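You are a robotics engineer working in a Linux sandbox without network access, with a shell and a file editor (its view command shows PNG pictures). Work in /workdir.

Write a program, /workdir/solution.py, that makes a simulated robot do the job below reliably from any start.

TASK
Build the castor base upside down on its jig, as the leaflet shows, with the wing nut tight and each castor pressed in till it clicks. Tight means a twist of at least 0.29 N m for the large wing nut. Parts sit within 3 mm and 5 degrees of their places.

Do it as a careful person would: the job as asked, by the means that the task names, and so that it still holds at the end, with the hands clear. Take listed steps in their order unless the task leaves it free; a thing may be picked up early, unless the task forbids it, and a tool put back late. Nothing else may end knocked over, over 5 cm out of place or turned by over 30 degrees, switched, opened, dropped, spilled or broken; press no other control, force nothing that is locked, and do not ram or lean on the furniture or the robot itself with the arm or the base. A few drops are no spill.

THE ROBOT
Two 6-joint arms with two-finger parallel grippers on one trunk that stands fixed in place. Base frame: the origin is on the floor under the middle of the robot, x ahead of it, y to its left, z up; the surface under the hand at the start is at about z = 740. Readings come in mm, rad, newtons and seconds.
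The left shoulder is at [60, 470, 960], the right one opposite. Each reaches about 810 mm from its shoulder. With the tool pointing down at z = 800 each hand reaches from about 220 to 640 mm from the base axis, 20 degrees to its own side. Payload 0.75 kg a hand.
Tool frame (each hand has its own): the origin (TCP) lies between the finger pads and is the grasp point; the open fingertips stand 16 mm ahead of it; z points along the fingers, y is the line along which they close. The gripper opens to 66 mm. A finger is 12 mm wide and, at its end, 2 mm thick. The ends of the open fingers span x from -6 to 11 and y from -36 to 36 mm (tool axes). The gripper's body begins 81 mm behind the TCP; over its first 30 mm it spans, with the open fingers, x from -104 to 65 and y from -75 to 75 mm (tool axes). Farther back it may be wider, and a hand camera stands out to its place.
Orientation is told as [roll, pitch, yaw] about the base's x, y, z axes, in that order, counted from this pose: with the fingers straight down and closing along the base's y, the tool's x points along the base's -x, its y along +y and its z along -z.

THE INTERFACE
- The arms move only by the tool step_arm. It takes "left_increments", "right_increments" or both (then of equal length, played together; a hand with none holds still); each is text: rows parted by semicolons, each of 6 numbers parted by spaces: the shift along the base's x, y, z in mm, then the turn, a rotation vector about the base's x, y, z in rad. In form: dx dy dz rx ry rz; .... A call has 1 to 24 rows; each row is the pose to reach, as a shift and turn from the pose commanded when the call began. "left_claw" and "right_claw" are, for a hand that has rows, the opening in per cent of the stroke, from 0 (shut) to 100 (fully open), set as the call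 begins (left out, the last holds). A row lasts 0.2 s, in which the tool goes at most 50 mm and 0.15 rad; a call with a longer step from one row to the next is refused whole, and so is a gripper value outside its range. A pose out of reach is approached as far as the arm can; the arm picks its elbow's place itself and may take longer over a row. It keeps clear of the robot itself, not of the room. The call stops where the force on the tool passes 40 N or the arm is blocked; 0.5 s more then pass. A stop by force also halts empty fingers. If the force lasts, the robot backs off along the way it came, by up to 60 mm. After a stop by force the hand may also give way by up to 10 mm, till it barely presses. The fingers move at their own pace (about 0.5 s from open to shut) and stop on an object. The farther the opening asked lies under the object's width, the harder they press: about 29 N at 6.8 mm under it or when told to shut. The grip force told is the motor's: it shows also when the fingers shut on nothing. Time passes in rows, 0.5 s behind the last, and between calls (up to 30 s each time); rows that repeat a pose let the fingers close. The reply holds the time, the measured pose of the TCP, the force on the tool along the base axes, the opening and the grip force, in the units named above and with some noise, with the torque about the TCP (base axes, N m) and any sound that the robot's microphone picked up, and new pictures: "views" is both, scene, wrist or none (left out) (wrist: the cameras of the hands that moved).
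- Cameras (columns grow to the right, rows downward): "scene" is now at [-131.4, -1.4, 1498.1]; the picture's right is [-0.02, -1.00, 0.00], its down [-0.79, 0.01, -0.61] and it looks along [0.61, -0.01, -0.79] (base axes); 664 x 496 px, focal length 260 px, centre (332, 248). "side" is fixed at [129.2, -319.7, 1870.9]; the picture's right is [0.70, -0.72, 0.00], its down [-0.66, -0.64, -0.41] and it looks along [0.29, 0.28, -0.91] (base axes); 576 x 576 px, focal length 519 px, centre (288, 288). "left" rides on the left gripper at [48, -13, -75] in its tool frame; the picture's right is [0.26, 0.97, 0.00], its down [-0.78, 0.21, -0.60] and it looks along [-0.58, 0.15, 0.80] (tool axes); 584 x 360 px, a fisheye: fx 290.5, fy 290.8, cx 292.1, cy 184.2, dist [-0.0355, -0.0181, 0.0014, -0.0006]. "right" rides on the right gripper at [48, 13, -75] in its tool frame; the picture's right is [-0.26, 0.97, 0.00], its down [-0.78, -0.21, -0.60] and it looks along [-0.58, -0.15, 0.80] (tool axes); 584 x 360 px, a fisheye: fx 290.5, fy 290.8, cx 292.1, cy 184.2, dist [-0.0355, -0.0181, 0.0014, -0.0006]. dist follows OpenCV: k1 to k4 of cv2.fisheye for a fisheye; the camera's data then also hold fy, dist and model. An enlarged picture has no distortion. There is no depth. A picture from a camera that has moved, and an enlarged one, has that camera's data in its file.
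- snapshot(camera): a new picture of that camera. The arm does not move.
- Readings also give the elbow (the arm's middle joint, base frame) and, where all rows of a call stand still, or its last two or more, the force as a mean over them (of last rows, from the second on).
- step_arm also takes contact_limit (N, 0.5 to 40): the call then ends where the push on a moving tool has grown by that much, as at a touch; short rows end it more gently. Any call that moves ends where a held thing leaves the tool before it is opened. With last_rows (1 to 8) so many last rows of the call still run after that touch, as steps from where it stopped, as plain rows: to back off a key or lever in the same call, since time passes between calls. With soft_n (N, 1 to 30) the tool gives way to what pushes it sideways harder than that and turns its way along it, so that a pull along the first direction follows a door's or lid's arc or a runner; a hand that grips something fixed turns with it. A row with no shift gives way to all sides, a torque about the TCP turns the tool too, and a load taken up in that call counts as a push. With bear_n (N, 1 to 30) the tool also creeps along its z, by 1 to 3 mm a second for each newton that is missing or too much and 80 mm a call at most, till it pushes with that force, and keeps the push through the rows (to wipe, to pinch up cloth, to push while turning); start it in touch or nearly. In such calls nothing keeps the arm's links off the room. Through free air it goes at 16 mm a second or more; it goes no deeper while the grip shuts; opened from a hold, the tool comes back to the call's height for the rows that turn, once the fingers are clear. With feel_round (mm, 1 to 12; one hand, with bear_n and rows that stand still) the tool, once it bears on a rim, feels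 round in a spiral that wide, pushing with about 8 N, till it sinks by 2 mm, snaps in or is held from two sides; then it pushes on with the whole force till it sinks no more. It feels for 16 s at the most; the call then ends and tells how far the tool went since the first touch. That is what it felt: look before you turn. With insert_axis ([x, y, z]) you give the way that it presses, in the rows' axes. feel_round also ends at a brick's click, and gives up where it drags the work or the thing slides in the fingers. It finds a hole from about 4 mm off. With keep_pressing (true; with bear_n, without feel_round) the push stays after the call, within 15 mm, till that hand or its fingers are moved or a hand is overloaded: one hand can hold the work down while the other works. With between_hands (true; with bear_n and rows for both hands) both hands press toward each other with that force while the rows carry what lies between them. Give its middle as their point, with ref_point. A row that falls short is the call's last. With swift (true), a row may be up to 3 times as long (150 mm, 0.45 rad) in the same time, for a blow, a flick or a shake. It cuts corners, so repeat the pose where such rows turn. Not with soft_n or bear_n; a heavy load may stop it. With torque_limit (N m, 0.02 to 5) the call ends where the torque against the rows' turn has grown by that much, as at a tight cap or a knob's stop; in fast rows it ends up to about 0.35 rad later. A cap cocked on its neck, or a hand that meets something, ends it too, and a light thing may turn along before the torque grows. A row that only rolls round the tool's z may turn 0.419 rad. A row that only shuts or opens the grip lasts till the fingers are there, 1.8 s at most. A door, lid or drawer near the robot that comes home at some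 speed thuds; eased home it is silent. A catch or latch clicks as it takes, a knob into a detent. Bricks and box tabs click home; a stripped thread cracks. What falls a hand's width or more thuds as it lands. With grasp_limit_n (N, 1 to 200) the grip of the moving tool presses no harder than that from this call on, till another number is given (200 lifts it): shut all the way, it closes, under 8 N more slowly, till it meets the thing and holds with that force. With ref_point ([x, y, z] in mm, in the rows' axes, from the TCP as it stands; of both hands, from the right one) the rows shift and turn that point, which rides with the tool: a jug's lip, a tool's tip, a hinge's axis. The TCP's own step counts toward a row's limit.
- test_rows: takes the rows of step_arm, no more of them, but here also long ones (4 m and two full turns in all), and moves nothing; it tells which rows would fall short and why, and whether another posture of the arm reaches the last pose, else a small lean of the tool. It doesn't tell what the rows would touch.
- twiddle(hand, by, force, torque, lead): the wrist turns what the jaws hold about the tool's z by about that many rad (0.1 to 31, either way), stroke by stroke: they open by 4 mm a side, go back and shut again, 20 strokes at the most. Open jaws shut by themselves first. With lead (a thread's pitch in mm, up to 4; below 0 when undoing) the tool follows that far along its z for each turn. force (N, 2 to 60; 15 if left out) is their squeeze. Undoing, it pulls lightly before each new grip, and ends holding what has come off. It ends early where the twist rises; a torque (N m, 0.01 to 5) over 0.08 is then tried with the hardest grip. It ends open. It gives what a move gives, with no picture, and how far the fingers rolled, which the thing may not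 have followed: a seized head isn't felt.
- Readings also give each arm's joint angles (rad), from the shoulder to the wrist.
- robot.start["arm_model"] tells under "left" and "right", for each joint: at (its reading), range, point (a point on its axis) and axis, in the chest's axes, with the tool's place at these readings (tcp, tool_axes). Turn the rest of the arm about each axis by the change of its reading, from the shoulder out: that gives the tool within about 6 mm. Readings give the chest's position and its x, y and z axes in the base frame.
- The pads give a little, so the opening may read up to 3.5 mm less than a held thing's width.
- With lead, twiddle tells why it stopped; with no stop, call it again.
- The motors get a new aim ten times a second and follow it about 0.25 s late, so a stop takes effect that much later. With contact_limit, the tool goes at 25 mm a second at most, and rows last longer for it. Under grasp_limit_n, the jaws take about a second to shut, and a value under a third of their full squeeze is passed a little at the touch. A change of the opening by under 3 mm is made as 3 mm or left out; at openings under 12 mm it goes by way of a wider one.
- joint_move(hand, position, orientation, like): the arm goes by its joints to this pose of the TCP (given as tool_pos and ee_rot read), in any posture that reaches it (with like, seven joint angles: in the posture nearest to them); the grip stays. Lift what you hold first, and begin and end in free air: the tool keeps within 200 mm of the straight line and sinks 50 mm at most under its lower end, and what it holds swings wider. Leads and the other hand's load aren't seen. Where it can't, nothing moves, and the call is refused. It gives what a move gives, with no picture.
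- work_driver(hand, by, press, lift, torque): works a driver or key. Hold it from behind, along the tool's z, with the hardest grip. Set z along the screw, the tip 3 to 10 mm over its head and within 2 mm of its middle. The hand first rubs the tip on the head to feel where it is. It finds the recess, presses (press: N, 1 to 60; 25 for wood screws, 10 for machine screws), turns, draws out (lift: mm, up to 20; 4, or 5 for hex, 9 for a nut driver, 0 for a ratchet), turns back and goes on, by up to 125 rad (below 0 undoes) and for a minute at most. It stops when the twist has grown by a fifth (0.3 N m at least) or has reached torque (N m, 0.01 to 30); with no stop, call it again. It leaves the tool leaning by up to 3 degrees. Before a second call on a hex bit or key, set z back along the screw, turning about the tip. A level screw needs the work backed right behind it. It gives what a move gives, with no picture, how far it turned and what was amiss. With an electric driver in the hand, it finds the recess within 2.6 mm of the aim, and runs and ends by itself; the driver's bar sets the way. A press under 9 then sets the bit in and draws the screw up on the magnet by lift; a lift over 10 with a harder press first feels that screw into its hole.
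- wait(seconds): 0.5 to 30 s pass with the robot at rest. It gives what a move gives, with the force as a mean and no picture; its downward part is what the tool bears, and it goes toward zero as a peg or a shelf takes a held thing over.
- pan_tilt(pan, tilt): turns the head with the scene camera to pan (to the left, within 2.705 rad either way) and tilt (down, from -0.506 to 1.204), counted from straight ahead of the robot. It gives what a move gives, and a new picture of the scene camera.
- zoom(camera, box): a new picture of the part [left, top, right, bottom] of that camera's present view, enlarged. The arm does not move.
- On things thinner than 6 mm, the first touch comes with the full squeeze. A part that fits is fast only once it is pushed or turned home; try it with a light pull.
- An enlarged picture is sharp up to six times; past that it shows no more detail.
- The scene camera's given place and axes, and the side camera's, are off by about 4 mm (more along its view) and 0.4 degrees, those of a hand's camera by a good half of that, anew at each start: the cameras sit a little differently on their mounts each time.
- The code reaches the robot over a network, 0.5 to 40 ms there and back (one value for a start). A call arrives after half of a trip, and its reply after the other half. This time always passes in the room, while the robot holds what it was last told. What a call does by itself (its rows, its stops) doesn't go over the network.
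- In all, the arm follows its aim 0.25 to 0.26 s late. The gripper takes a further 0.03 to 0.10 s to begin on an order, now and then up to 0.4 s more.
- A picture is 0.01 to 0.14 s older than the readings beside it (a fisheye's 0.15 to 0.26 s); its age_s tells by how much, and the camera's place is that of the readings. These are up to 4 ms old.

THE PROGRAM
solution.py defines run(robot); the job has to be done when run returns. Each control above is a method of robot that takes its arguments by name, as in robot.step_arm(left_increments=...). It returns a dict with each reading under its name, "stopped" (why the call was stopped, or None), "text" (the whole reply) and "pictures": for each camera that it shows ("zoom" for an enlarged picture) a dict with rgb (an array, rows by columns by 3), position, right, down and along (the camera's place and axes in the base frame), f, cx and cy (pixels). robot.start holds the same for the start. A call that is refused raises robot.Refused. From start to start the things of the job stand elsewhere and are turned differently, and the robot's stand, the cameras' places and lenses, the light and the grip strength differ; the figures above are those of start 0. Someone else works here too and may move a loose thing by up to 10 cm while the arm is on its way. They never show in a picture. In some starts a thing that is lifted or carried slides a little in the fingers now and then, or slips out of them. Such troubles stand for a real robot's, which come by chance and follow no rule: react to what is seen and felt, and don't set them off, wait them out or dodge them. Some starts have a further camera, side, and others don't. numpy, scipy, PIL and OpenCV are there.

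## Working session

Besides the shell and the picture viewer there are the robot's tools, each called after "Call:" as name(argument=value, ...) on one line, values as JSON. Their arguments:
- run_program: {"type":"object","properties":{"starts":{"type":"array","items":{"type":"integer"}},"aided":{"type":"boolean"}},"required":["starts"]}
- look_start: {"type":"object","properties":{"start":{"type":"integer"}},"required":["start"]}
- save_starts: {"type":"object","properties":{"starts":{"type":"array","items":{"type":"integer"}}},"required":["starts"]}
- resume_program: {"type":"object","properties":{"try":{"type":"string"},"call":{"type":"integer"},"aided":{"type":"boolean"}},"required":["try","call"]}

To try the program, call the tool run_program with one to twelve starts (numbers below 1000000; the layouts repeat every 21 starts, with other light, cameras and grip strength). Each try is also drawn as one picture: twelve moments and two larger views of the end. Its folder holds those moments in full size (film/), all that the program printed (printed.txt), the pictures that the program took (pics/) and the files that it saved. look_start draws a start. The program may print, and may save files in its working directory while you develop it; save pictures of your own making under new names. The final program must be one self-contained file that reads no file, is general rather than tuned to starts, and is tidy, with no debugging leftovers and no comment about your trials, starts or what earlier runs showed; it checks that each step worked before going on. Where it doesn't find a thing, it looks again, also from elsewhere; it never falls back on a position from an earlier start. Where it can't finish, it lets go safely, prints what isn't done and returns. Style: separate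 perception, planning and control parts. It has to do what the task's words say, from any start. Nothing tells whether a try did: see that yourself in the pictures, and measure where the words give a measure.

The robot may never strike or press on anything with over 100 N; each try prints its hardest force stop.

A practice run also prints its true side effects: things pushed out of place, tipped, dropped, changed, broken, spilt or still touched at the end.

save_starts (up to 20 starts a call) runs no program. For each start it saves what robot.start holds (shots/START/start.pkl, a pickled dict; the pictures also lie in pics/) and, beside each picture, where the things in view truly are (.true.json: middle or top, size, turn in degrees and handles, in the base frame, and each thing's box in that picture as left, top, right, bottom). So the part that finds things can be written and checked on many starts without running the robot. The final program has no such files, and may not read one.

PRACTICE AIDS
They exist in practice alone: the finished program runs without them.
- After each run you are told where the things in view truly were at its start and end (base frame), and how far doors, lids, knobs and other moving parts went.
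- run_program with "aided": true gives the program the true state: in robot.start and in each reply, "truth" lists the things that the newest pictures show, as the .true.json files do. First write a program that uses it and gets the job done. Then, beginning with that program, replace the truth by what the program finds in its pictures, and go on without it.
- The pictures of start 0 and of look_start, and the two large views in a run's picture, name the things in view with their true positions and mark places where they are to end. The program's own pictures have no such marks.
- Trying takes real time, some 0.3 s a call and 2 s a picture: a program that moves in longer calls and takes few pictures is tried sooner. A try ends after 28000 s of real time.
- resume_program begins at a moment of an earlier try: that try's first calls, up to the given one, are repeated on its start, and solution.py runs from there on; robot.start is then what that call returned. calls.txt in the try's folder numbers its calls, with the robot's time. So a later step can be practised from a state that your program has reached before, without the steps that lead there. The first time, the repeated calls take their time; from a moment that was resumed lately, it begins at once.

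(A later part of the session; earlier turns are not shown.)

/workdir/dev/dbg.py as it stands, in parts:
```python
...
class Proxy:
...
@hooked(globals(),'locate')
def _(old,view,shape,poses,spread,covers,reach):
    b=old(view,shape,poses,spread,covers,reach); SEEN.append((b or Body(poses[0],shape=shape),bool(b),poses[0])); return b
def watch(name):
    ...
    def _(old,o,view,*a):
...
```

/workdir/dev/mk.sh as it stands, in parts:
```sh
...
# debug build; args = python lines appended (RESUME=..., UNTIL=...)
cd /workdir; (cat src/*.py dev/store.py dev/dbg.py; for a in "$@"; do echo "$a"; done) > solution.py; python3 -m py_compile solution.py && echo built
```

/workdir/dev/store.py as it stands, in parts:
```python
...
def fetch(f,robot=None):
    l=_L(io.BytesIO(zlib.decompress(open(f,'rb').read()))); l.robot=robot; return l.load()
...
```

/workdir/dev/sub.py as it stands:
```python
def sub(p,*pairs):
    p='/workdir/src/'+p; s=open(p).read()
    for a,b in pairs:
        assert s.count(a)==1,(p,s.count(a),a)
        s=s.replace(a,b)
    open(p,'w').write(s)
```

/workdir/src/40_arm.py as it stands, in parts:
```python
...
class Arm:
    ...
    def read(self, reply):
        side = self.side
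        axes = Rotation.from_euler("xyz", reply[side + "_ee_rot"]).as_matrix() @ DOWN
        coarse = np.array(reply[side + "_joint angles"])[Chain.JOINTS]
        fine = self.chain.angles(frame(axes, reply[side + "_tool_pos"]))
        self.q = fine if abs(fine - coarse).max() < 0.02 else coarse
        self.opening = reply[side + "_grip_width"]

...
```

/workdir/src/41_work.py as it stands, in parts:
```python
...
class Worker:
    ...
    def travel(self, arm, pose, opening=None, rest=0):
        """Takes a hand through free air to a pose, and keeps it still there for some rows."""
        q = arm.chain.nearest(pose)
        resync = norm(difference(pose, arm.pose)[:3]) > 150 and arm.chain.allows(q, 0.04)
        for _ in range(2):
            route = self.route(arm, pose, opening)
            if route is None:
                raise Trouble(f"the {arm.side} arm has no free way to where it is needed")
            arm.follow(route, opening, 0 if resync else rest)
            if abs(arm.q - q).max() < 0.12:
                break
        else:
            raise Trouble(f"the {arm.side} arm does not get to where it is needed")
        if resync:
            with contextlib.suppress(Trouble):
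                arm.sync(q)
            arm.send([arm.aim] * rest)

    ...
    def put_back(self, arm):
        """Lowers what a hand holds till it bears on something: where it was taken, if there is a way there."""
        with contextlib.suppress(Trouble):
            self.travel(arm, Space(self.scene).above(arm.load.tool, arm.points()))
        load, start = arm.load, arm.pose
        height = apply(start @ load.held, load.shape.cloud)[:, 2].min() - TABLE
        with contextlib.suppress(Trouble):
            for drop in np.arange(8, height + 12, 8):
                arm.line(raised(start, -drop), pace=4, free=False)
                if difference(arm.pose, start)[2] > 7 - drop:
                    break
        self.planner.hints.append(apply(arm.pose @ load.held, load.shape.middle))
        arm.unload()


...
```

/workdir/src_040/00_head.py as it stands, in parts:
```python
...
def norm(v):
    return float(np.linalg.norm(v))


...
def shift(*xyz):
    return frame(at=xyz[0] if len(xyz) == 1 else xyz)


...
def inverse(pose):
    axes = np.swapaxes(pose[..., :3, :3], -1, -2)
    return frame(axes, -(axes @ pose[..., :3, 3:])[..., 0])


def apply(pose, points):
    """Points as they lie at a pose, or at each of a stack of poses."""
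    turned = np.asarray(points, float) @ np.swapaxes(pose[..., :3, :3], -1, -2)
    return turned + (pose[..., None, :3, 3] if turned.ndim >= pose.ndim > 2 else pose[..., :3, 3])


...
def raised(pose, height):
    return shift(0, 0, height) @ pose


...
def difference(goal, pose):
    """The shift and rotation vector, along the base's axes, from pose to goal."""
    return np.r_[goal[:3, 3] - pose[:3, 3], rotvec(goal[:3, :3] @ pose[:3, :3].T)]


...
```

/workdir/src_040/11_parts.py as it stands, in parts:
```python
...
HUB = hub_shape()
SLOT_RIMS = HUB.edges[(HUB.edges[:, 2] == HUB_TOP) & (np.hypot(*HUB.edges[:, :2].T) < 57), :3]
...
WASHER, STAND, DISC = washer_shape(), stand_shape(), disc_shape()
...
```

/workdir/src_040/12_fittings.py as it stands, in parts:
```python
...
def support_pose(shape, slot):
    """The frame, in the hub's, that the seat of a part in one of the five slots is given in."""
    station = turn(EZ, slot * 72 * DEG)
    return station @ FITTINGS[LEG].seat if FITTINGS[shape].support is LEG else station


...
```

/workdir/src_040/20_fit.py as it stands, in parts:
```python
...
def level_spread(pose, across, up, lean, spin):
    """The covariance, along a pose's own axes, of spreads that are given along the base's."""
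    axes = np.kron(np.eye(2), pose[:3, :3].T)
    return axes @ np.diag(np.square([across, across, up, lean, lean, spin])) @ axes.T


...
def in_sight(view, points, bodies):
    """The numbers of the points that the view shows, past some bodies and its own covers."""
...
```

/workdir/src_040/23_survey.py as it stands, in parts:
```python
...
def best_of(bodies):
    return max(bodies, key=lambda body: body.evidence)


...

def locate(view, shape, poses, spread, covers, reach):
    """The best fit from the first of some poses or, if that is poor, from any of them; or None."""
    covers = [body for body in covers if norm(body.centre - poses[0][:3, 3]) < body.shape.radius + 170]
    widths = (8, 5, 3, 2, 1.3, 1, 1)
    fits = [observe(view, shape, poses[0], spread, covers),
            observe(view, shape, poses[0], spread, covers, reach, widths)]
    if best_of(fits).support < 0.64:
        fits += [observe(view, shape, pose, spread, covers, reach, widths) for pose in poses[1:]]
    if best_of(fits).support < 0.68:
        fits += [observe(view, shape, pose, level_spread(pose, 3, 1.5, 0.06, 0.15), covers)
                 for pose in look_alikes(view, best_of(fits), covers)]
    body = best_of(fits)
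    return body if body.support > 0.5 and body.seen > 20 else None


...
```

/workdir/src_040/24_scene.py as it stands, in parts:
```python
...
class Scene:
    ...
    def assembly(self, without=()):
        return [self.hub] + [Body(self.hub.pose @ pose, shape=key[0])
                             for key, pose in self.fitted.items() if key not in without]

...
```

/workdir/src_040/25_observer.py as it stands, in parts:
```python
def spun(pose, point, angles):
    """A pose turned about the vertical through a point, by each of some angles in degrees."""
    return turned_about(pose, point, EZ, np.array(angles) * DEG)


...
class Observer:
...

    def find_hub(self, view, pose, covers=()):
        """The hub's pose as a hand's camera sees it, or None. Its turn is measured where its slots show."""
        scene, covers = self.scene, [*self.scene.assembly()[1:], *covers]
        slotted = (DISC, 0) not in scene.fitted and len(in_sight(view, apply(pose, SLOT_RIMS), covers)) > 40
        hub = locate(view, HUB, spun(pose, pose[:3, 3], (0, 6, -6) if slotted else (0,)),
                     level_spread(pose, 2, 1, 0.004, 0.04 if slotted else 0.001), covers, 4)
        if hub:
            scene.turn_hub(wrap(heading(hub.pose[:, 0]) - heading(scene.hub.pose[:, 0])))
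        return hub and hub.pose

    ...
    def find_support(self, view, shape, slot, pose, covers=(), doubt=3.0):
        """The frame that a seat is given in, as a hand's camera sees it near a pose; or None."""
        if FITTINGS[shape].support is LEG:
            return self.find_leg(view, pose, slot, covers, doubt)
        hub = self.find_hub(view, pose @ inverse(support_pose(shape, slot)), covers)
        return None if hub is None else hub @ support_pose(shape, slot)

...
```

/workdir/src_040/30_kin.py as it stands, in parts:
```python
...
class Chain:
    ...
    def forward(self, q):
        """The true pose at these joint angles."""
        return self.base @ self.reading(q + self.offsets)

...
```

```bash
cd /workdir && cat src/22_search.py src/21_relief.py; grep -n "WASHER\|STAND" src/11_parts.py
```

```text
BINS, SAMPLES, NEUTRAL = 8, 96, 70      # edge directions; samples of a sketch; a hidden edge's score


def sketch(shape, eye):
    """A fixed number of the edge samples that an eye in the shape's frame sees."""
    sight = eye - shape.middle
    distance = math.sqrt(sight @ sight)
    key = (*(sight * 9 / distance).round(), round(math.log(distance)))
    if key not in shape.sketches:
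        places, tangents, _ = shape.facing(eye)
        seen = np.flatnonzero(~hidden(eye, places, [(shape, np.eye(4))]))
        chosen = seen[np.linspace(0, len(seen) - 1, SAMPLES).astype(int)]
        shape.sketches[key] = np.c_[places[chosen], tangents[chosen]]
    return shape.sketches[key]


def outlined(view, clouds, grow=0):
    """The pixels within the outline of any of some clouds of points."""
    mask = np.zeros(view.size[::-1], np.uint8)
    for points in clouds:
        outline = cv2.convexHull(view.project(points).clip(-9000, 9000).round().astype(np.int32))
        cv2.fillConvexPoly(mask, outline, 1)
        if grow:
            cv2.polylines(mask, [outline], True, 1, 2 * grow)
    return mask > 0


def silhouette(view, bodies, grow=0):
    return outlined(view, [apply(b.pose, s.points) for b in bodies for s in b.shape.solids], grow)


def round_kernel(radius):
    return cv2.getStructuringElement(cv2.MORPH_ELLIPSE, (2 * radius + 1,) * 2)


class EdgeMap:
    """How well each pixel of a view lies on an edge, for each direction that the edge may have.

    The coarse layers forgive a miss of SLACK pixels, the fine ones of about one.
    """

    SLACK = 4

    def __init__(self, view):
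        self.view, fine, coarse = view, [], []
        for angle in np.arange(BINS) * math.pi / BINS:
            x, y = math.cos(angle), math.sin(angle)
            mix = np.array([[4 * x * x - 3, 8 * x * y, 4 * y * y - 3]], np.float32)
            energy = np.maximum(cv2.transform(view.tensor(1.2), mix), 0)
            across = np.zeros((3, 3), np.uint8)
            across[1, 1] = across[1 + round(y), 1 + round(x)] = across[1 - round(y), 1 - round(x)] = 1
            energy *= energy >= cv2.dilate(energy, across)
            ridges = (energy / (energy + (1.2 * FAINT) ** 2) * 255).astype(np.uint8)
            near = cv2.dilate(ridges, round_kernel(1))
            fine.append(np.maximum(near, cv2.dilate(ridges, round_kernel(2)) // 2))
            coarse.append(cv2.dilate(ridges, round_kernel(self.SLACK)))
        self.fine, self.coarse = np.array(fine), np.array(coarse)

    def blank(self, mask):
        self.fine[:, mask] = self.coarse[:, mask] = NEUTRAL

    def erase(self, body):
        """Takes out a body's own edges, but not those of what may lie on it."""
        places, tangents, _ = visible_edges(self.view, body)
        pixels, normals, local = edge_pixels(self.view, body, places, tangents)
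        along = normals[:, ::-1] * [1, -1] * self.view.f / local[:, 2:] * body.shape.step * 0.6
        strokes = np.stack([pixels - along, pixels + along], 1).round().astype(np.int32)
        for k in range(BINS):
            near = abs(normals @ [math.cos(k * math.pi / BINS), math.sin(k * math.pi / BINS)]) > 0.8
            for layer, width in ((self.fine[k], 5), (self.coarse[k], 2 * self.SLACK + 2)):
                mask = cv2.polylines(np.zeros_like(layer), strokes[near], False, 1, width)
                np.minimum(layer, NEUTRAL, out=layer, where=mask > 0)

    def scores(self, layers, shape, poses, offsets):
        """How well the shape matches at each pose (rows) when shifted by each offset (pixels)."""
        view = self.view
        relative = inverse(view.camera.pose) @ poses
        eyes = -np.einsum("tab,ta->tb", relative[:, :3, :3], relative[:, :3, 3])
        samples = np.array([sketch(shape, eye) for eye in eyes])
        axes = relative[:, :3, :3].transpose(0, 2, 1)
        local, along = samples[..., :3] @ axes + relative[:, None, :3, 3], samples[..., 3:] @ axes
        flat = (local[..., :2] / np.maximum(local[..., 2:], 1)).clip(-2, 2)
        way = along[..., :2] - flat * along[..., 2:]
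        bins = (np.arctan2(way[..., 0], -way[..., 1]) / math.pi * BINS).round().astype(int) % BINS
        pixels = (flat * view.f + view.centre).round().astype(int)
        low = pixels.min((0, 1)) + offsets.min(0)
        size = pixels.max((0, 1)) + offsets.max(0) - low + 1
        window = np.full((BINS, size[1], size[0]), NEUTRAL, np.uint8)
        a, b = np.clip(low, 0, view.size), np.clip(low + size, 0, view.size)
        if (b > a).all():
            window[:, a[1] - low[1]:b[1] - low[1], a[0] - low[0]:b[0] - low[0]] = (
                layers[:, a[1]:b[1], a[0]:b[0]])
        starts = (bins * size[1] + pixels[..., 1] - low[1]) * size[0] + pixels[..., 0] - low[0]
        steps, window = offsets[:, 1] * size[0] + offsets[:, 0], window.ravel()
        return np.array([window.take(start[:, None] + steps).sum(0, np.uint16)
                         for start in starts]) / (255.0 * SAMPLES)

    def placed(self, shape, rests, pixel, level):
        """The rests, on a level, moved so that the shape's middle shows at a pixel."""
        poses, middles = rests.copy(), rests[:, :3, :3] @ shape.middle + rests[:, :3, 3]
        pixels = np.broadcast_to(pixel, (len(rests), 2))
        poses[:, :3, 3] += self.view.on_level(pixels, level + middles[:, 2:]) - middles
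        return poses

    def search(self, shape, rests, region, count, level=TABLE):
        """The best matches with the shape's middle in a region: for each, its score and poses.

        rests are the poses that the shape may have over the origin of its support.
        """
        stride, found = self.SLACK + 1, []
        spots = np.argwhere(region[::stride, ::stride])[:, ::-1] * stride
        tiles = spots // round(0.1 * self.view.f) @ [1, 1000]
        for tile in np.unique(tiles):
            own = spots[tiles == tile]
            anchor = own.mean(0).round().astype(int)
            scores = self.scores(self.coarse, shape, self.placed(shape, rests, anchor, level), own - anchor)
            best = scores.max(0)
            while best.max() > 0.5:
                k = best.argmax()
                near = np.linalg.norm(own - own[k], axis=1) < 2.5 * stride
                found.append((best[k], own[k], rests[np.argsort(-scores[:, near].max(1))[:10]]))
                best[near] = 0
        found.sort(key=lambda match: -match[0])
        matches = [self.sharpen(shape, likely, spot, level) for _, spot, likely in found[:count]]
        return sorted(matches, key=lambda match: -match[0])

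    def sharpen(self, shape, rests, spot, level):
        """The best score in the fine layers near a spot, and the few poses that come close to it."""
        scale = self.view.f / norm(self.view.on_level(spot, level) - self.view.camera.pose[:3, 3])
        spins = np.array([0, -1, 1, -2, 2]) * 2.5 / (shape.radius * scale)
        rests = np.concatenate([turn(EZ, spin) @ rests for spin in spins])
        offsets = np.argwhere(round_kernel(11)) - 11
        scores = self.scores(self.fine, shape, self.placed(shape, rests, spot, level), offsets)
        best = scores.max(1).reshape(len(spins), -1)
        order = np.argsort(-best.max(0))[:3]
        order = order[best.max(0)[order] > best.max() - 0.04]
        chosen = best.argmax(0)[order] * best.shape[1] + order
        return best.max(), self.placed(shape, rests[chosen], spot + offsets[scores[chosen].argmax(1)], level)


def resting(shape, ups, turns, symmetry=1):
    """The poses of a shape on a level support: each of its directions in ups on top, at each turn."""
    poses = []
    for up in map(unit, ups):
        level = swing(up, EZ) if up[2] > -0.999 else rot(EX * math.pi)
        height = -(shape.points @ up).min()
        poses += [frame(rot(EZ * k * 2 * math.pi / turns / symmetry) @ level, height * EZ)
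                  for k in range(turns)]
    return np.array(poses)


class Relief:
    """The heights of what stands on the work top, on a grid."""

    CELL, CORNER, SIZE = 2.0, np.array([60.0, -900.0]), (480, 900)

    def __init__(self, bodies=(), ground=None):
        self.height = np.full(self.SIZE, TABLE, np.float32) if ground is None else ground.copy()
        for body in bodies:
            for solid in body.shape.solids:
                self.add(solid, body.pose)

    @classmethod
    def cells(cls, points):
        """The rows and columns under some points."""
        cells = np.clip((points[..., :2] - cls.CORNER) / cls.CELL + 0.5, 0, np.array(cls.SIZE) - 1)
        return cells[..., 0].astype(int), cells[..., 1].astype(int)

    @classmethod
    def grid(cls):
        """The middle of each cell, on the work top."""
        places = np.moveaxis(np.indices(cls.SIZE), 0, -1) * cls.CELL + cls.CORNER
        return np.dstack([places, np.full(cls.SIZE, TABLE)])

    @classmethod
    def within(cls, corners, margin):
        """The cells that lie inside a convex outline by at least a margin, which may be negative."""
        mask = cv2.fillConvexPoly(np.zeros(cls.SIZE, np.uint8), np.array(cls.cells(corners), np.int32).T[:, ::-1], 1)
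        inside, outside = (cv2.distanceTransform(part, cv2.DIST_L2, 5) for part in (mask, 1 - mask))
        return (inside - outside) * cls.CELL > margin

    def add(self, solid, pose):
        rows, columns = self.cells(apply(pose, solid.points))
        box = np.s_[rows.min():rows.max() + 1, columns.min():columns.max() + 1]
        places = np.moveaxis(np.mgrid[box], 0, -1) * self.CELL + self.CORNER
        normals = solid.planes[:, :3] @ pose[:3, :3].T
        room = normals @ pose[:3, 3] - solid.planes[:, 3] - places @ normals[:, :2].T
        upward = normals[:, 2] >= 0
        top = (room[..., upward] / np.maximum(normals[upward, 2], 1e-6)).min(-1)
        bottom = (room[..., ~upward] / np.minimum(normals[~upward, 2], -1e-6)).max(-1)
        np.maximum(self.height[box], np.where(top >= bottom, top, 0), out=self.height[box])

    def widened(self, margin):
        """The heights with everything wider by a margin, or narrower by a negative one."""
        size = 2 * round(abs(margin) / self.CELL) + 1
        offsets = np.indices((size, size)) - size // 2
        disk = (np.hypot(*offsets) <= size // 2 + 0.3).astype(np.uint8)
        return (cv2.dilate if margin > 0 else cv2.erode)(self.height, disk)
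153:WASHER_TOP, WASHER_REST = 2.5, 22.3                 # its thickness, and its height on its stand
158:    washer.ring(15, WASHER_TOP)
160:    washer.ring(5.3, WASHER_TOP, outward=-1)
162:        washer.block((5.3, 14), (-5.3, 5.3), (0, WASHER_TOP), turn(EZ, k * math.pi / 3))
170:    stand.wall(11.5, 11.75, WASHER_REST)
171:    stand.drum(11.5, 11.75, WASHER_REST)
173:    stand.drum(4.6, WASHER_REST, 30.3, sides=10)
235:WASHER, STAND, DISC = washer_shape(), stand_shape(), disc_shape()
```

```bash
cd /workdir && ls runs | tr '\n' ' '; echo; grep -c "hub LOST" runs/03[6-9]*/notes.txt runs/04*/notes.txt; sed -n 95,217p src/20_fit.py
```

```text
002_start0 003_start0 003_start1 003_start2 003_start3 003_start4 003_start5 003_start6 003_start7 003_start8 003_start9 004_start0 005_start0 005_start2 006_start0 006_start1 007_start1 008_start0 009_start0 010_start0 011_start0 012_start0 013_start0 014_start0 015_start0 016_start0 017_start0 018_start0 019_start0 020_start0 021_start0 022_start0 023_start0 024_start0 025_start10 025_start11 025_start12 025_start13 025_start14 025_start15 025_start16 025_start17 025_start18 025_start19 026_start0 026_start2 027_start0 028_start0 029_start21 029_start26 029_start28 029_start37 030_start26 031_start26 032_start26 033_start26 034_start26 035_start24 035_start34 035_start39 035_start47 036_start42 036_start43 036_start49 036_start68 037_start43 038_start52 038_start53 038_start64 038_start70 039_start20 039_start73 039_start74 039_start85 040_start23 040_start25 040_start27 040_start95 041_start27 
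runs/036_start42/notes.txt:0
runs/036_start43/notes.txt:0
runs/036_start49/notes.txt:0
runs/036_start68/notes.txt:0
runs/037_start43/notes.txt:0
runs/038_start52/notes.txt:0
runs/038_start53/notes.txt:0
runs/038_start64/notes.txt:0
runs/038_start70/notes.txt:0
runs/039_start20/notes.txt:0
runs/039_start73/notes.txt:0
runs/039_start74/notes.txt:0
runs/039_start85/notes.txt:0
runs/040_start23/notes.txt:0
runs/040_start25/notes.txt:0
runs/040_start27/notes.txt:2
runs/040_start95/notes.txt:1
runs/041_start27/notes.txt:1
            height = solid.planes[:, :3] @ start + solid.planes[:, 3] + 0.3
            rate = rays[near] @ solid.planes[:, :3].T
            cross = -height / np.where(abs(rate) < 1e-9, 1e-9, rate)
            enter = np.where(rate < 0, cross, 0).max(1)
            leave = np.where(rate >= 0, cross, 1).min(1)
            result[near] = enter < np.minimum(leave, 1)
    return result


def in_sight(view, points, bodies):
    """The numbers of the points that the view shows, past some bodies and its own covers."""
    eye = view.camera.pose[:3, 3]
    ahead = (points - eye) @ view.camera.pose[:3, 2] > 10
    keep = np.flatnonzero(ahead & view.contains(view.project(points), 3))
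    covers = [(b.shape, b.pose) for b in dict.fromkeys(bodies)]
    covers += [(s, view.camera.pose @ p if mounted else p) for s, p, mounted in view.covers]
    return keep[~hidden(eye, points[keep], covers)]


def visible_edges(view, body, others=()):
    """The edge samples of a body that the view shows: places, tangents (own frame), numbers."""
    places, tangents, numbers = body.shape.facing(apply(inverse(body.pose), view.camera.pose[:3, 3]))
    keep = in_sight(view, apply(body.pose, places), [body, *others])
    return places[keep], tangents[keep], numbers[keep]


def edge_pixels(view, body, places, tangents):
    """Where edge samples lie in the picture, their normals there and their camera coordinates."""
    relative = inverse(view.camera.pose) @ body.pose
    local = apply(relative, places)
    along = tangents @ relative[:3, :3].T
    flat = local[:, :2] / local[:, 2:]
    way = unit(along[:, :2] - flat * along[:, 2:])
    return flat * view.f + view.centre, np.c_[-way[:, 1], way[:, 0]], local


FAINT = 0.018       # the contrast at which an edge counts half


def match_edges(view, pixels, normals, width):
    """The offset of the picture's edge from each sample along its normal, and its trust."""
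    blur = 0.7 if width < 3 else 1.2
    steps = np.arange(-math.ceil(2.5 * width) - 1, math.ceil(2.5 * width) + 2.0)
    profile = view.contrast(pixels[:, None] + normals[:, None] * steps[:, None], normals, blur)
    left, middle, right = profile[:, :-2], profile[:, 1:-1], profile[:, 2:]
    peak = (middle > left) & (middle >= right)
    offsets = steps[1:-1] + peak * (left - right) / np.minimum(2 * (left - 2 * middle + right), -1e-9)
    rivals = cv2.dilate(profile, np.ones((1, 7), np.uint8))[:, 1:-1]
    strength = peak * middle ** 2 / (middle ** 2 + FAINT ** 2 + (0.3 * rivals) ** 2)
    weight = strength ** 2 * np.exp(-0.5 * (offsets / width) ** 2)
    total = weight.sum(1)
    return (weight * offsets).sum(1) / np.maximum(total, 1e-9), total / (total + 0.15)


def fit(sightings, widths=(5, 3, 2, 1.3, 1, 1)):
    """Adjusts the free bodies and cameras till the models' edges lie on the pictures' edges.

    sightings is a list of (view, bodies). Each body is left with its covariance, the number of
    its edge samples that were in sight and the share of them that found an edge.
    """
    bodies = dict.fromkeys(b for view, group in sightings for b in (view.camera, *group))
    free = [b for b in bodies if b.spread is not None]
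    slots = {b: slice(6 * i, 6 * i + 6) for i, b in enumerate(free)}
    samples = {}
    for count, width in enumerate(widths):
        normal, pull = np.zeros((6 * len(free),) * 2), np.zeros(6 * len(free))
        for body in free:
            weight = np.linalg.inv(body.spread)
            normal[slots[body], slots[body]] = weight
            pull[slots[body]] = weight @ untwist(inverse(body.pose) @ body.guess)
        trusts = {b: [] for b in bodies}
        for view, group in sightings:
            for body in group:
                if count % 2 == 0:
                    samples[view, body] = visible_edges(view, body, group)
                places, tangents, _ = samples[view, body]
                if not len(places):
                    continue
                pixels, normals, local = edge_pixels(view, body, places, tangents)
                offsets, trust = match_edges(view, pixels, normals, width)
                trusts[body].append(trust)
                slope = np.c_[normals, -(normals * local[:, :2]).sum(1) / local[:, 2]]
                slope *= view.f / local[:, 2:]
                jacobian = np.zeros((len(places), len(pull)))
                if view.camera in slots:
                    jacobian[:, slots[view.camera]] = np.c_[-slope, np.cross(slope, local)]
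                if body in slots:
                    own = slope @ (view.camera.pose[:3, :3].T @ body.pose[:3, :3])
                    jacobian[:, slots[body]] = np.c_[own, np.cross(places, own)]
                weighted = jacobian.T * (trust / (1.5 * width ** 2))
                normal += weighted @ jacobian
                pull += weighted @ offsets
        covariance = np.linalg.inv(normal) if free else normal
        step = covariance @ pull
        for body in free:
            body.pose = body.pose @ twist(step[slots[body]])
            body.covariance = covariance[slots[body], slots[body]]
    for body, parts in trusts.items():
        body.seen = sum(map(len, parts))
        body.support = float(np.concatenate(parts).mean()) if parts else 0.0


def best_offset(view, bodies, reach):
    """The shift in the picture, up to reach pixels, that lays the bodies' edges best on its edges."""
    found = [edge_pixels(view, b, *visible_edges(view, b, bodies)[:2])[:2] for b in bodies]
    pixels, normals = (np.vstack(part) for part in zip(*found))
    if len(pixels) < 8:
        return np.zeros(2), 0.0
    thin = slice(None, None, 1 + len(pixels) // 300)
    pitch = max(1.5, reach / 14)
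    steps = np.arange(-round(reach / pitch), round(reach / pitch) + 1) * pitch
    grid = np.stack(np.meshgrid(steps, steps), -1).reshape(-1, 2)
    contrast = view.contrast(pixels[thin, None] + grid, normals[thin], 1.2 if pitch < 3 else 2.0)
    score = (contrast ** 2 / (contrast ** 2 + (2 * FAINT) ** 2)).mean(0)
    best = np.argmax(score * (1 - 0.15 * (grid ** 2).sum(1) / reach ** 2))
    return grid[best], float(score[best])


def aim_camera(view, bodies, reach):
    """Turns the view's camera so that the bodies fall where the picture shows them."""
    offset, _ = best_offset(view, bodies, reach)
    view.camera.pose = view.camera.pose @ frame(rot(np.array([offset[1], -offset[0], 0]) / view.f))
```

```bash
cd /workdir && cat > dev/hubt.py <<'E'
import sys; sys.path.insert(0,'/workdir/dev')
from lib import *
class R: pass
rng=np.random.default_rng(0)
files=sorted(glob.glob('runs/04*/o/*find_support.pkl')+glob.glob('runs/039*/o/*find_support.pkl'))
cases=[]
for f in files:
    line=[l for l in open(os.path.dirname(f)+'/../notes.txt') if l.startswith('[%d '%int(os.path.basename(f)[:4])) and 'find_support' in l]
    if line and 'find_support hub' in line[0]: cases.append((f,'LOST' in line[0]))
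print(len(cases),sum(c[1] for c in cases))
sel=[c for c in cases if c[1]]+[cases[i] for i in rng.choice(len(cases),40,replace=False)]
def variant(k,view,pose,covers,slotted):
    poses=spun(pose,pose[:3,3],(0,6,-6) if slotted else (0,)); y=0.04 if slotted else 0.001
    if k==0: return locate(view,HUB,poses,level_spread(pose,2,1,0.004,y),covers,4)
    if k==1: return locate(view,HUB,poses,level_spread(pose,3,1.5,0.004,y),covers,12)
    if k==2: return locate(view,HUB,[*poses,raised(pose,4),raised(pose,-4)],level_spread(pose,3,1.5,0.004,y),covers,12)
tot=np.zeros((3,3),int)
for f,lost in sel:
    o,view,a=fetch(f,R()); sc=o.scene; shape,slot,sup=a[:3]; cov=a[3] if len(a)>3 else []
    pose=sup@inverse(support_pose(shape,slot)); covers=[*sc.assembly()[1:],*cov]
    slotted=(DISC,0) not in sc.fitted and len(in_sight(view,apply(pose,SLOT_RIMS),covers))>40
    res=[variant(k,view,pose,covers,slotted) for k in range(3)]
    ref=best_of([r for r in res if r]) if any(res) else None
    if lost: print(f,[r and ('%.2f'%r.support,difference(r.pose,pose)[:3]) for r in res])
    if not ref: continue
    for t in range(2):
        p=shift(rng.normal(size=3)*[4.5,4.5,3])@ref.pose
        for k in range(3):
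            r=variant(k,view,p,covers,slotted); d=r and difference(r.pose,ref.pose)[:3]
            c=2 if not r else int(norm(d[:2])>1.0 or abs(d[2])>2); tot[k,c]+=1
            if c==1 and k==2: print('wrong',f[5:],shape.name,'%.2f %.2f'%(r.support,ref.support),d,difference(p,ref.pose)[:3])
print(tot)
E
OMP_NUM_THREADS=1 timeout 550 python3 dev/hubt.py
```

```text
328 4
runs/040_start27/o/0429_find_support.pkl [None, None, ('0.70', array([-5.237, -0.255, -1.496]))]
runs/040_start27/o/0431_find_support.pkl [None, ('0.55', array([-4.976, -0.325, -2.223])), ('0.55', array([-4.976, -0.325, -2.223]))]
runs/040_start95/o/0559_find_support.pkl [None, ('0.66', array([-1.432, -4.805, -1.71 ])), ('0.66', array([-1.432, -4.805, -1.71 ]))]
runs/041_start27/o/0428_find_support.pkl [None, None, ('0.61', array([-5.195, -0.245, -1.575]))]
wrong 040_start95/o/0671_find_support.pkl washer 0.66 0.77 [ 3.598  5.873 -7.311] [-3.396  7.601 -0.862]
wrong 039_start73/o/0549_find_support.pkl wing nut 0.54 0.70 [ 3.599  4.799 -2.749] [3.797 5.242 2.363]
wrong 040_start95/o/0459_find_support.pkl leg 0.68 0.75 [ 0.317 -3.034 -3.458] [-0.477 -5.336 -7.195]
wrong 039_start20/o/0450_find_support.pkl clamp disc 0.53 0.69 [-2.469 -4.908  4.875] [-0.685 -6.632  3.087]
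wrong 040_start23/o/0422_find_support.pkl wing nut 0.53 0.72 [ 6.262  1.524 -1.887] [ 6.25   1.582 -1.423]
wrong 039_start73/o/0246_find_support.pkl leg 0.69 0.69 [-1.575  0.059  0.741] [-4.147  3.621  2.558]
wrong 040_start27/o/0363_find_support.pkl leg 0.60 0.66 [ 1.758 -1.485 -1.259] [10.556 -3.169 -1.359]
wrong 039_start20/o/0158_find_support.pkl leg 0.58 0.65 [ 4.199 -1.102 -0.925] [ 4.686 -3.516 -4.012]
[[52 15 21]
 [64 17  7]
 [77  8  3]]
```

```bash
cd /workdir && python3 - <<'E'
s=open('dev/hubt.py').read()
s=s.replace("    if k==0: return locate(view,HUB,poses,level_spread(pose,2,1,0.004,y),covers,4)\n","""    if k==0:
        ps=[*poses,*(shift(d)@pose for d in np.r_[np.eye(3),-np.eye(3)]*5)]
        return locate(view,HUB,ps,level_spread(pose,3,1.5,0.004,y),covers,6,0.75)
""").replace("    if k==1: return locate(view,HUB,poses,level_spread(pose,3,1.5,0.004,y),covers,12)\n","""    if k==1:
        ps=[*poses,*(shift(d)@pose for d in np.r_[np.eye(3),-np.eye(3)]*5)]
        return locate(view,HUB,ps,level_spread(pose,3,1.5,0.004,y),covers,10,0.75)
""").replace("covers,12)\ntot","covers,12,0.75)\ntot").replace("c==1 and k==2","c==1 and k==1").replace("    res=[variant","    t0=time.time(); variant(1,view,pose,covers,slotted); T.append(time.time()-t0)\n    res=[variant").replace("tot=np.zeros","T=[];tot=np.zeros")+"print(np.mean(T))\n"
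open('dev/hubt.py','w').write(s)
import sys; sys.path.insert(0,'/workdir/dev')
from sub import sub
sub('23_survey.py',('''def locate(view, shape, poses, spread, covers, reach):
    """The best fit from the first of some poses or, if that is poor, from any of them; or None."""''','''def locate(view, shape, poses, spread, covers, reach, good=0.64):
    """The best fit from the first of some poses or, if that is not good, from any of them; or None."""'''),('''    if best_of(fits).support < 0.64:''','''    if best_of(fits).support < good:'''))
s=open('dev/dbg.py').read()
s=s.replace("def _(old,view,shape,poses,spread,covers,reach):\n    b=old(view,shape,poses,spread,covers,reach)","def _(old,view,shape,poses,*a):\n    b=old(view,shape,poses,*a)")
open('dev/dbg.py','w').write(s)
E
OMP_NUM_THREADS=1 timeout 570 python3 dev/hubt.py
```

```text
328 4
runs/040_start27/o/0429_find_support.pkl [('0.69', array([-5.115, -0.306, -1.364])), ('0.68', array([-5.123, -0.308, -1.366])), ('0.70', array([-5.237, -0.255, -1.496]))]
runs/040_start27/o/0431_find_support.pkl [('0.56', array([-4.962, -0.327, -2.246])), ('0.56', array([-4.962, -0.327, -2.246])), ('0.55', array([-4.976, -0.325, -2.223]))]
runs/040_start95/o/0559_find_support.pkl [('0.67', array([-1.416, -4.883, -1.926])), ('0.68', array([-1.417, -4.88 , -1.92 ])), ('0.68', array([-1.422, -4.865, -1.885]))]
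runs/041_start27/o/0428_find_support.pkl [('0.61', array([-5.126, -0.27 , -1.505])), ('0.61', array([-5.124, -0.27 , -1.504])), ('0.61', array([-5.195, -0.245, -1.575]))]
wrong 040_start27/o/0363_find_support.pkl leg 0.60 0.66 [ 1.95  -1.661 -1.416] [10.556 -3.169 -1.359]
[[86  2  0]
 [86  1  1]
 [79  6  3]]
0.2062191746451638
```

```bash
cd /workdir && python3 - <<'E'
import sys; sys.path.insert(0,'/workdir/dev')
from sub import sub
sub('25_observer.py',('''    def find_hub(self, view, pose, covers=()):''','''    def find_hub(self, view, pose, covers, doubt):'''),
('''        hub = locate(view, HUB, spun(pose, pose[:3, 3], (0, 6, -6) if slotted else (0,)),
                     level_spread(pose, 2, 1, 0.004, 0.04 if slotted else 0.001), covers, 4)
''','''        poses = list(spun(pose, pose[:3, 3], (0, 6, -6) if slotted else (0,)))
        poses += list(shift(np.r_[np.eye(3), -np.eye(3)] * 5) @ pose) if doubt > 2 else []
        hub = locate(view, HUB, poses, level_spread(pose, 2.5, 1.2, 0.004, 0.04 if slotted else 0.001), covers,
                     3 + doubt, 0.75 if doubt > 2 else 0.64)
'''),('''inverse(support_pose(shape, slot)), covers)''','''inverse(support_pose(shape, slot)), covers, doubt)'''))
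sub('41_work.py',('''            if abs(arm.q - q).max() < 0.12:''','''            if abs(arm.q - q).max() < 0.3 and norm(difference(arm.chain.forward(q), arm.pose)[:3]) < 50:'''),
('''            for drop in np.arange(8, height + 12, 8):
                arm.line(raised(start, -drop), pace=4, free=False)
                if difference(arm.pose, start)[2] > 7 - drop:''','''            for drop in np.arange(4, height + 10, 4):
                arm.line(raised(start, -drop), pace=4, free=False)
                if difference(arm.pose, start)[2] > 5 - drop:'''))
E
grep -n "find_hub" src/*.py dev/*.py | head; python3 dev/t.py 3 620 runs/041_start27/s/{0463,0465,0487,0587,0613,0573}.jpg; ls runs/041_start27/film | tail -4
```

```text
src/23_survey.py:127:def find_hub(view):
src/25_observer.py:201:    def find_hub(self, view, pose, covers, doubt):
src/25_observer.py:228:        hub = self.find_hub(view, pose @ inverse(support_pose(shape, slot)), covers, doubt)
src/90_job.py:17:        hub = find_hub(rig.head_view()) or find_hub(rig.head_view())
dev/d5.py:5:    t0=time.time(); v=View(mosaic(n)); hub=find_hub(v); t1=time.time()
dev/mock.py:45:    Arm.picture=picture; Rig.head_view=lambda r:None; lib.find_hub=lambda v:Body(F['hub'],shape=HUB); Worker.calibrate=lambda w:None
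dev/mock.py:51:    Observer.find_hub=lambda o,v,p,c=():p; Observer.find_leg=lambda o,v,p,s,c=(),d=0:p
08_894s.png
09_1104s.png
10_1288s.png
11_1567s.png
```

View /workdir/viz/a.png

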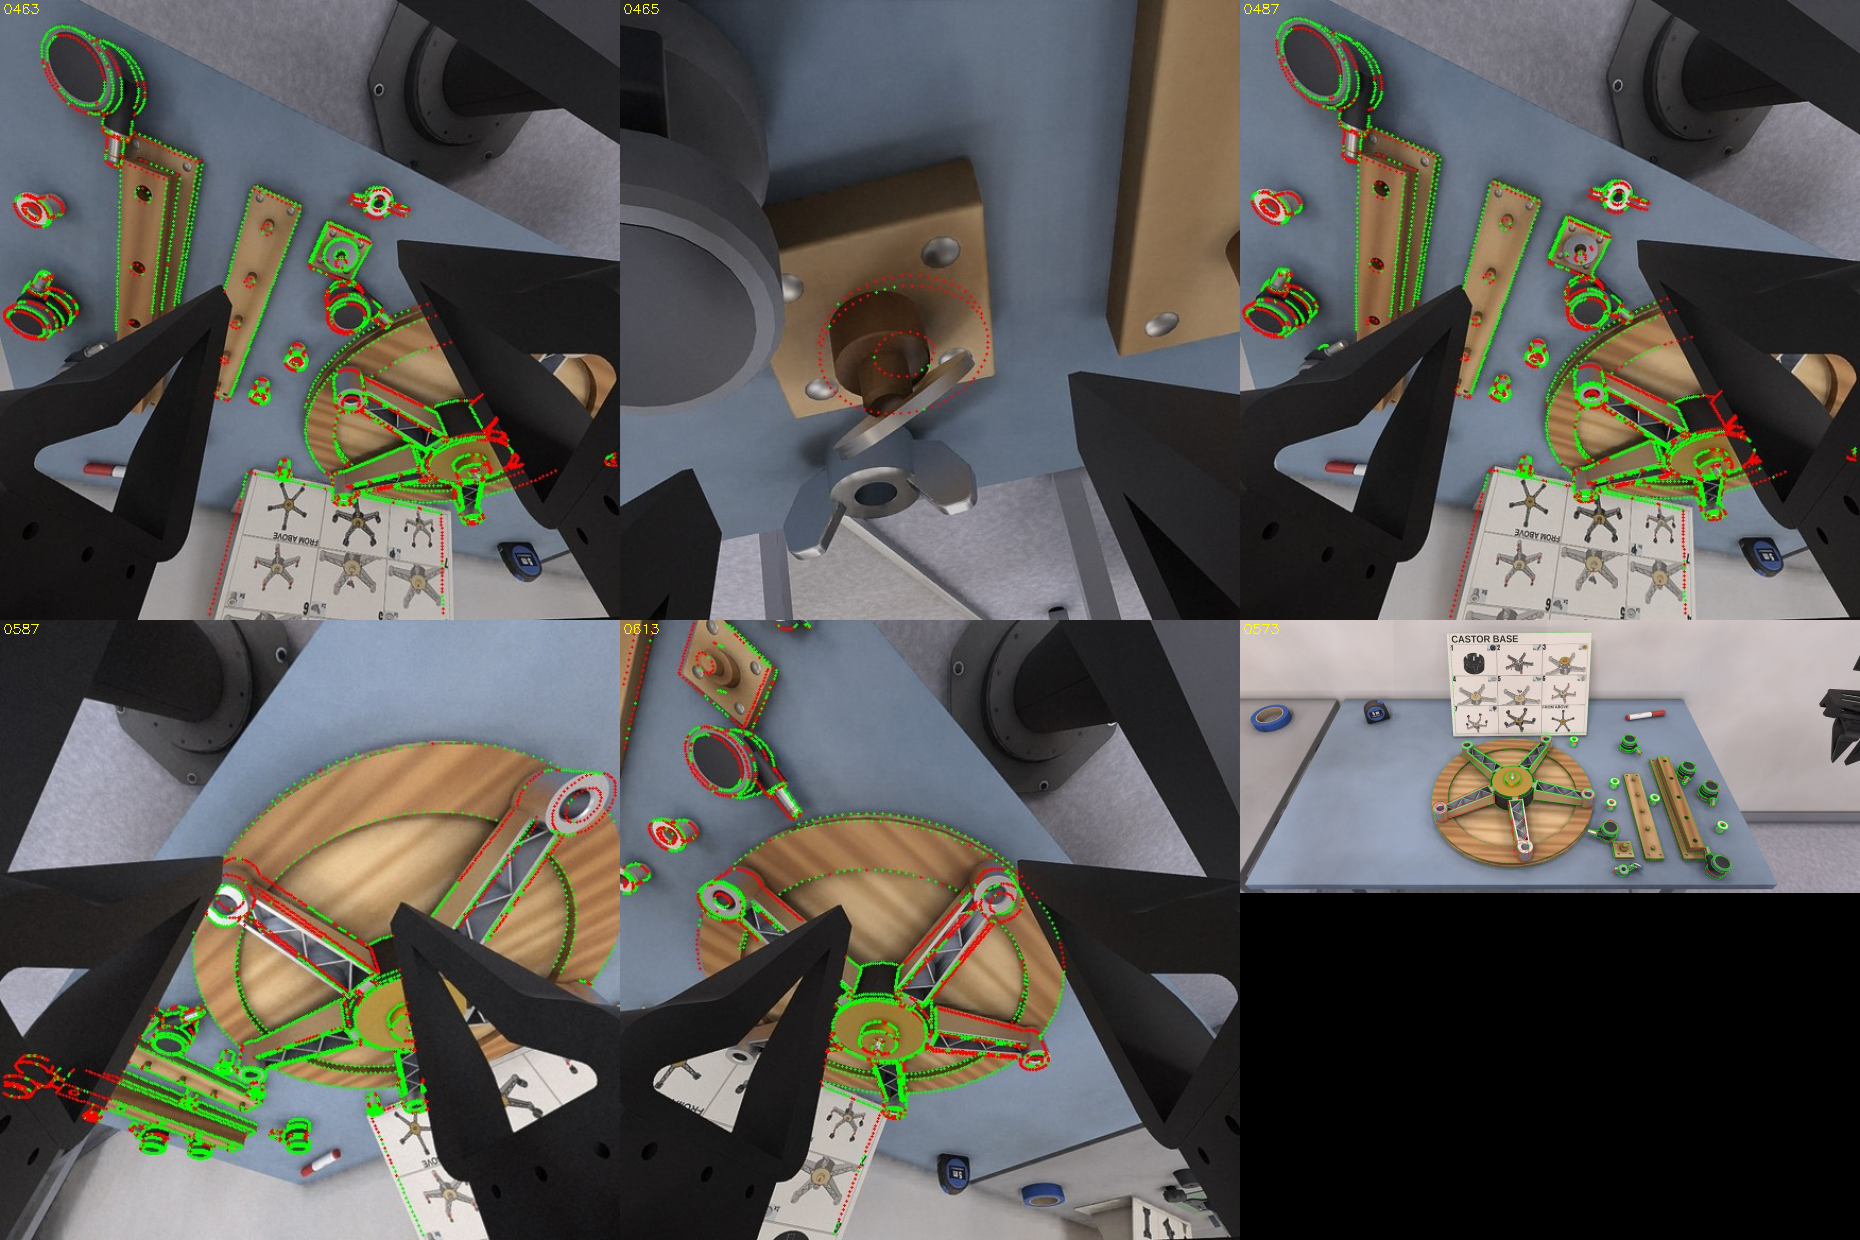

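```bash
cd /workdir && sed -i 's/Observer.find_hub=lambda o,v,p,c=():p/Observer.find_hub=lambda o,v,p,c=(),d=0:p/' dev/mock.py; for r in runs/03[5-9]* runs/040*; do echo "== $r $(grep -c MOVE $r/notes.txt) moves; $(tail -1 $r/notes.txt)"; grep "TROUBLE\|STOP\|thud" $r/notes.txt | grep -v "stroke\|Spanner" | sed 's/the commanded pose.*//; s/\[.fit_one.*, \(.[a-z_]*.\)\]/\1/' | cut -c1-150 | head -7; done
```

```text
== runs/035_start24 26 moves; [1170 1317s] END
[175 207s] STOP stopped in row 4 (left hand): the held thing left the tool; 
[175 207s] TROUBLE Stopped the left arm stopped: stopped in row 4 (left hand): the held thing left the tool; 
[408 451s] TROUBLE Trouble the fingers did not close on the washer as planned 'grasp'
[439 480s] STOP stopped in row 10 (right hand): the held thing left the tool; 
[439 480s] TROUBLE Stopped the right arm stopped: stopped in row 10 (right hand): the held thing left the tool; 
[534 579s] STOP stopped in row 11 (right hand): the held thing left the tool; 
[552 606s] STOP stopped in row 13 (right hand): the held thing left the tool; 
== runs/035_start34 25 moves; [1174 1290s] END
[262 308s] TROUBLE Mislaid the leg is not where it was 'sight'
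[406 456s] TROUBLE Trouble the fingers did not close on the washer as planned 'grasp'
[531 589s] STOP stopped in row 15 (left hand): the held thing left the tool; 
[560 632s] STOP stopped in row 13 (left hand): the held thing left the tool; 
[570 650s] STOP stopped in row 13 (left hand): the held thing left the tool; 
[571 650s] STOP stopped (left hand): the held thing left the tool; 
[580 665s] STOP stopped in row 13 (left hand): the held thing left the tool; 
== runs/035_start39 21 moves; [996 1148s] END
[462 554s] STOP stopped in row 13 (right hand): the held thing left the tool; 
== runs/035_start47 3 moves; [186 194s] END
[184 192s] TROUBLE Trouble a move of the left arm is out of reach 'trace'
[186 194s] TROUBLE Trouble the left arm has no free way to where it is needed ['recover', 'put_down', 'travel']
[186 194s] TROUBLE Trouble the left arm has no free way to where it is needed ['recover', 'put_down', 'travel']
[186 194s] TROUBLE Trouble the left arm has no free way to where it is needed ['recover', 'put_down', 'travel']
[186 194s] TROUBLE Trouble the left arm has no free way to where it is needed ['recover', 'put_down', 'travel']
[186 194s] TROUBLE Trouble the left arm has no free way to where it is needed ['recover', 'put_down', 'travel']
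[186 194s] TROUBLE Trouble the left arm has no free way to where it is needed ['recover', 'put_down', 'travel']
== runs/036_start42 24 moves; [993 1136s] END
[185 211s] TROUBLE Trouble the fingers did not close on the leg as planned 'grasp'
[451 494s] STOP stopped in row 13 (left hand): the held thing left the tool; 
== runs/036_start43 11 moves; [592 554s] END
[468 542s] TROUBLE Mislaid the washer is not where it was 'release'
[482 546s] TROUBLE Trouble no way was found to take the washer 'carry_out'
[496 554s] TROUBLE Trouble no way was found to take the washer 'carry_out'
[508 554s] TROUBLE Trouble no way was found to take the washer 'carry_out'
[520 554s] TROUBLE Trouble no way was found to take the washer 'carry_out'
[532 554s] TROUBLE Trouble no way was found to take the washer 'carry_out'
[544 554s] TROUBLE Trouble no way was found to take the washer 'carry_out'
== runs/036_start49 8 moves; [545 617s] END
[250 288s] TROUBLE Mislaid the leg is not where it was 'sight'
[379 436s] TROUBLE Trouble no way was found to take the clamp disc 'carry_out'
[399 458s] TROUBLE Trouble no way was found to take the clamp disc 'carry_out'
[417 476s] TROUBLE Trouble no way was found to take the clamp disc 'carry_out'
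[435 495s] TROUBLE Trouble no way was found to take the clamp disc 'carry_out'
[453 515s] TROUBLE Trouble no way was found to take the clamp disc 'carry_out'
[471 534s] TROUBLE Trouble no way was found to take the clamp disc 'carry_out'
== runs/036_start68 24 moves; [1430 1568s] END
[124 124s] STOP stopped in row 1 (left hand): the held thing left the tool; 
[124 124s] TROUBLE Stopped the left arm stopped: stopped in row 1 (left hand): the held thing left the tool; 
[245 264s] STOP stopped in row 6 (left hand): the held thing left the tool; 
[245 264s] TROUBLE Stopped the left arm stopped: stopped in row 6 (left hand): the held thing left the tool; 
[674 746s] STOP stopped in row 1 (left hand): the held thing left the tool; 
[813 866s] TROUBLE Trouble the wing nut does not come down ['tighten', 'run']
[1332 1477s] TROUBLE Trouble a fitted leg is not where it should be ['turn_hub', '_', 'turn_hub', 'look_at_leg']
== runs/037_start43 3 moves; [696 786s] END
[554 613s] TROUBLE Trouble the fingers did not close on the washer as planned 'grasp'
== runs/038_start52 27 moves; [1169 1313s] END
[144 153s] TROUBLE Replan  'finish'
[1022 1162s] STOP stopped in row 3 (right hand): the force on the tool passed its limit at 44 N (the readings are from after the stop); 
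[1022 1162s] TROUBLE Stopped the right arm stopped: stopped in row 3 (right hand): the force on the tool passed its limit at 44 N (the readings are fr
== runs/038_start53 30 moves; [1470 1758s] END
[244 284s] TROUBLE Trouble a move of the left arm is out of reach 'trace'
[504 593s] TROUBLE Mislaid the leg is not where it was 'release'
[681 799s] STOP stopped in row 12 (right hand): the held thing left the tool; 
[1058 1236s] STOP stopped in row 2 (left hand): the held thing left the tool; 
[1058 1236s] TROUBLE Stopped the left arm stopped: stopped in row 2 (left hand): the held thing left the tool; 
[1059 1237s] HEARD thud, thud, thud
== runs/038_start64 26 moves; [1195 1310s] END
[236 237s] TROUBLE Trouble the leg does not go into its seat 'enter'
== runs/038_start70 24 moves; [1109 1226s] END
[192 199s] TROUBLE Trouble a move of the left arm is out of reach 'trace'
[820 921s] TROUBLE Mislaid the bush is not where it was 'sight'
== runs/039_start20 29 moves; [1218 1372s] END
[63 76s] TROUBLE Trouble the fingers did not close on the bush as planned 'grasp'
[1001 1149s] TROUBLE Trouble the right arm has no free way to where it is needed 'travel'
[1036 1184s] STOP stopped in row 4 (right hand): the force on the tool passed its limit at 43 N (the readings are from after the stop); 
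[1036 1184s] TROUBLE Stopped the right arm stopped: stopped in row 4 (right hand): the force on the tool passed its limit at 43 N (the readings are fr
[1037 1186s] STOP stopped in row 2 (right hand): the held thing left the tool; 
[1037 1186s] TROUBLE Stopped the right arm stopped: stopped in row 2 (right hand): the held thing left the tool; 
[1074 1220s] STOP stopped in row 4 (right hand): the force on the tool passed its limit at 43 N (the readings are from after the stop); 
== runs/039_start73 26 moves; [1105 1221s] END
[210 245s] TROUBLE Mislaid the leg is not where it was 'sight'
[260 284s] TROUBLE Trouble a move of the left arm is out of reach 'trace'
[453 511s] TROUBLE Trouble the fingers did not close on the washer as planned 'grasp'
[482 538s] TROUBLE Trouble the fingers did not close on the washer as planned 'grasp'
[959 1054s] TROUBLE Trouble a fitted leg is not where it should be 'look_at_leg'
== runs/039_start74 12 moves; [483 618s] END
[471 582s] TROUBLE Trouble a move of the right arm is out of reach 'trace'
[472 584s] TROUBLE Trouble the right arm has no free way to where it is needed ['recover', 'put_down', 'travel']
[472 584s] TROUBLE Trouble the right arm has no free way to where it is needed ['recover', 'put_down', 'travel']
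[472 584s] TROUBLE Trouble the right arm has no free way to where it is needed ['recover', 'put_down', 'travel']
[472 584s] TROUBLE Trouble the right arm has no free way to where it is needed ['recover', 'put_down', 'travel']
[472 584s] TROUBLE Trouble the right arm has no free way to where it is needed ['recover', 'put_down', 'travel']
[472 584s] TROUBLE Trouble the right arm has no free way to where it is needed ['recover', 'put_down', 'travel']
== runs/039_start85 30 moves; [1179 1342s] END
[112 136s] STOP stopped in row 4 (left hand): the held thing left the tool; 
[112 136s] TROUBLE Stopped the left arm stopped: stopped in row 4 (left hand): the held thing left the tool; 
[531 614s] STOP stopped in row 13 (right hand): the held thing left the tool; 
[964 1111s] TROUBLE Trouble the right arm has no free way to where it is needed 'travel'
[998 1144s] STOP stopped in row 4 (right hand): the force on the tool passed its limit at 43 N (the readings are from after the stop); 
[998 1144s] TROUBLE Stopped the right arm stopped: stopped in row 4 (right hand): the force on the tool passed its limit at 43 N (the readings are fro
[1001 1149s] STOP stopped in row 7 (right hand): the force on the tool passed its limit at 40 N (the readings are from after the stop); 
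== runs/040_start23 25 moves; [965 1095s] END
[72 90s] STOP stopped in row 3 (right hand): the held thing left the tool; 
[72 90s] TROUBLE Stopped the right arm stopped: stopped in row 3 (right hand): the held thing left the tool; 
[456 525s] STOP stopped in row 13 (right hand): the held thing left the tool; 
[492 578s] STOP stopped in row 14 (right hand): the held thing left the tool; 
[776 872s] TROUBLE Replan  'sight'
== runs/040_start25 27 moves; [1122 1290s] END
[551 654s] STOP stopped in row 9 (right hand): the held thing left the tool; 
[577 692s] STOP stopped in row 13 (right hand): the held thing left the tool; 
[594 719s] STOP stopped in row 14 (right hand): the held thing left the tool; 
== runs/040_start27 23 moves; [1376 1538s] END
[223 252s] STOP stopped in row 4 (left hand): the held thing left the tool; 
[223 252s] TROUBLE Stopped the left arm stopped: stopped in row 4 (left hand): the held thing left the tool; 
[224 253s] STOP stopped (left hand): the held thing left the tool; 
[494 496s] TROUBLE Trouble the washer does not go into its seat 'enter'
[507 516s] TROUBLE Trouble no place was found for the washer ['recover', 'put_down']
[532 541s] TROUBLE Mislaid the washer is not where it was 'sight'
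[556 563s] TROUBLE Mislaid the washer is not where it was 'sight'
== runs/040_start95 36 moves; [1660 1834s] END
[99 126s] TROUBLE Replan  'sight'
[118 155s] TROUBLE Trouble no way was found to take the bush 'carry_out'
[417 539s] STOP stopped in row 5 (left hand): the held thing left the tool; 
[417 539s] TROUBLE Stopped the left arm stopped: stopped in row 5 (left hand): the held thing left the tool; 
[479 606s] TROUBLE Trouble the fingers met something on their way down 'reach'
[627 751s] TROUBLE Trouble the washer does not go into its seat 'enter'
[636 767s] STOP stopped in row 3 (right hand): the force on the tool passed its limit at 46 N (the readings are from after the stop); 
```

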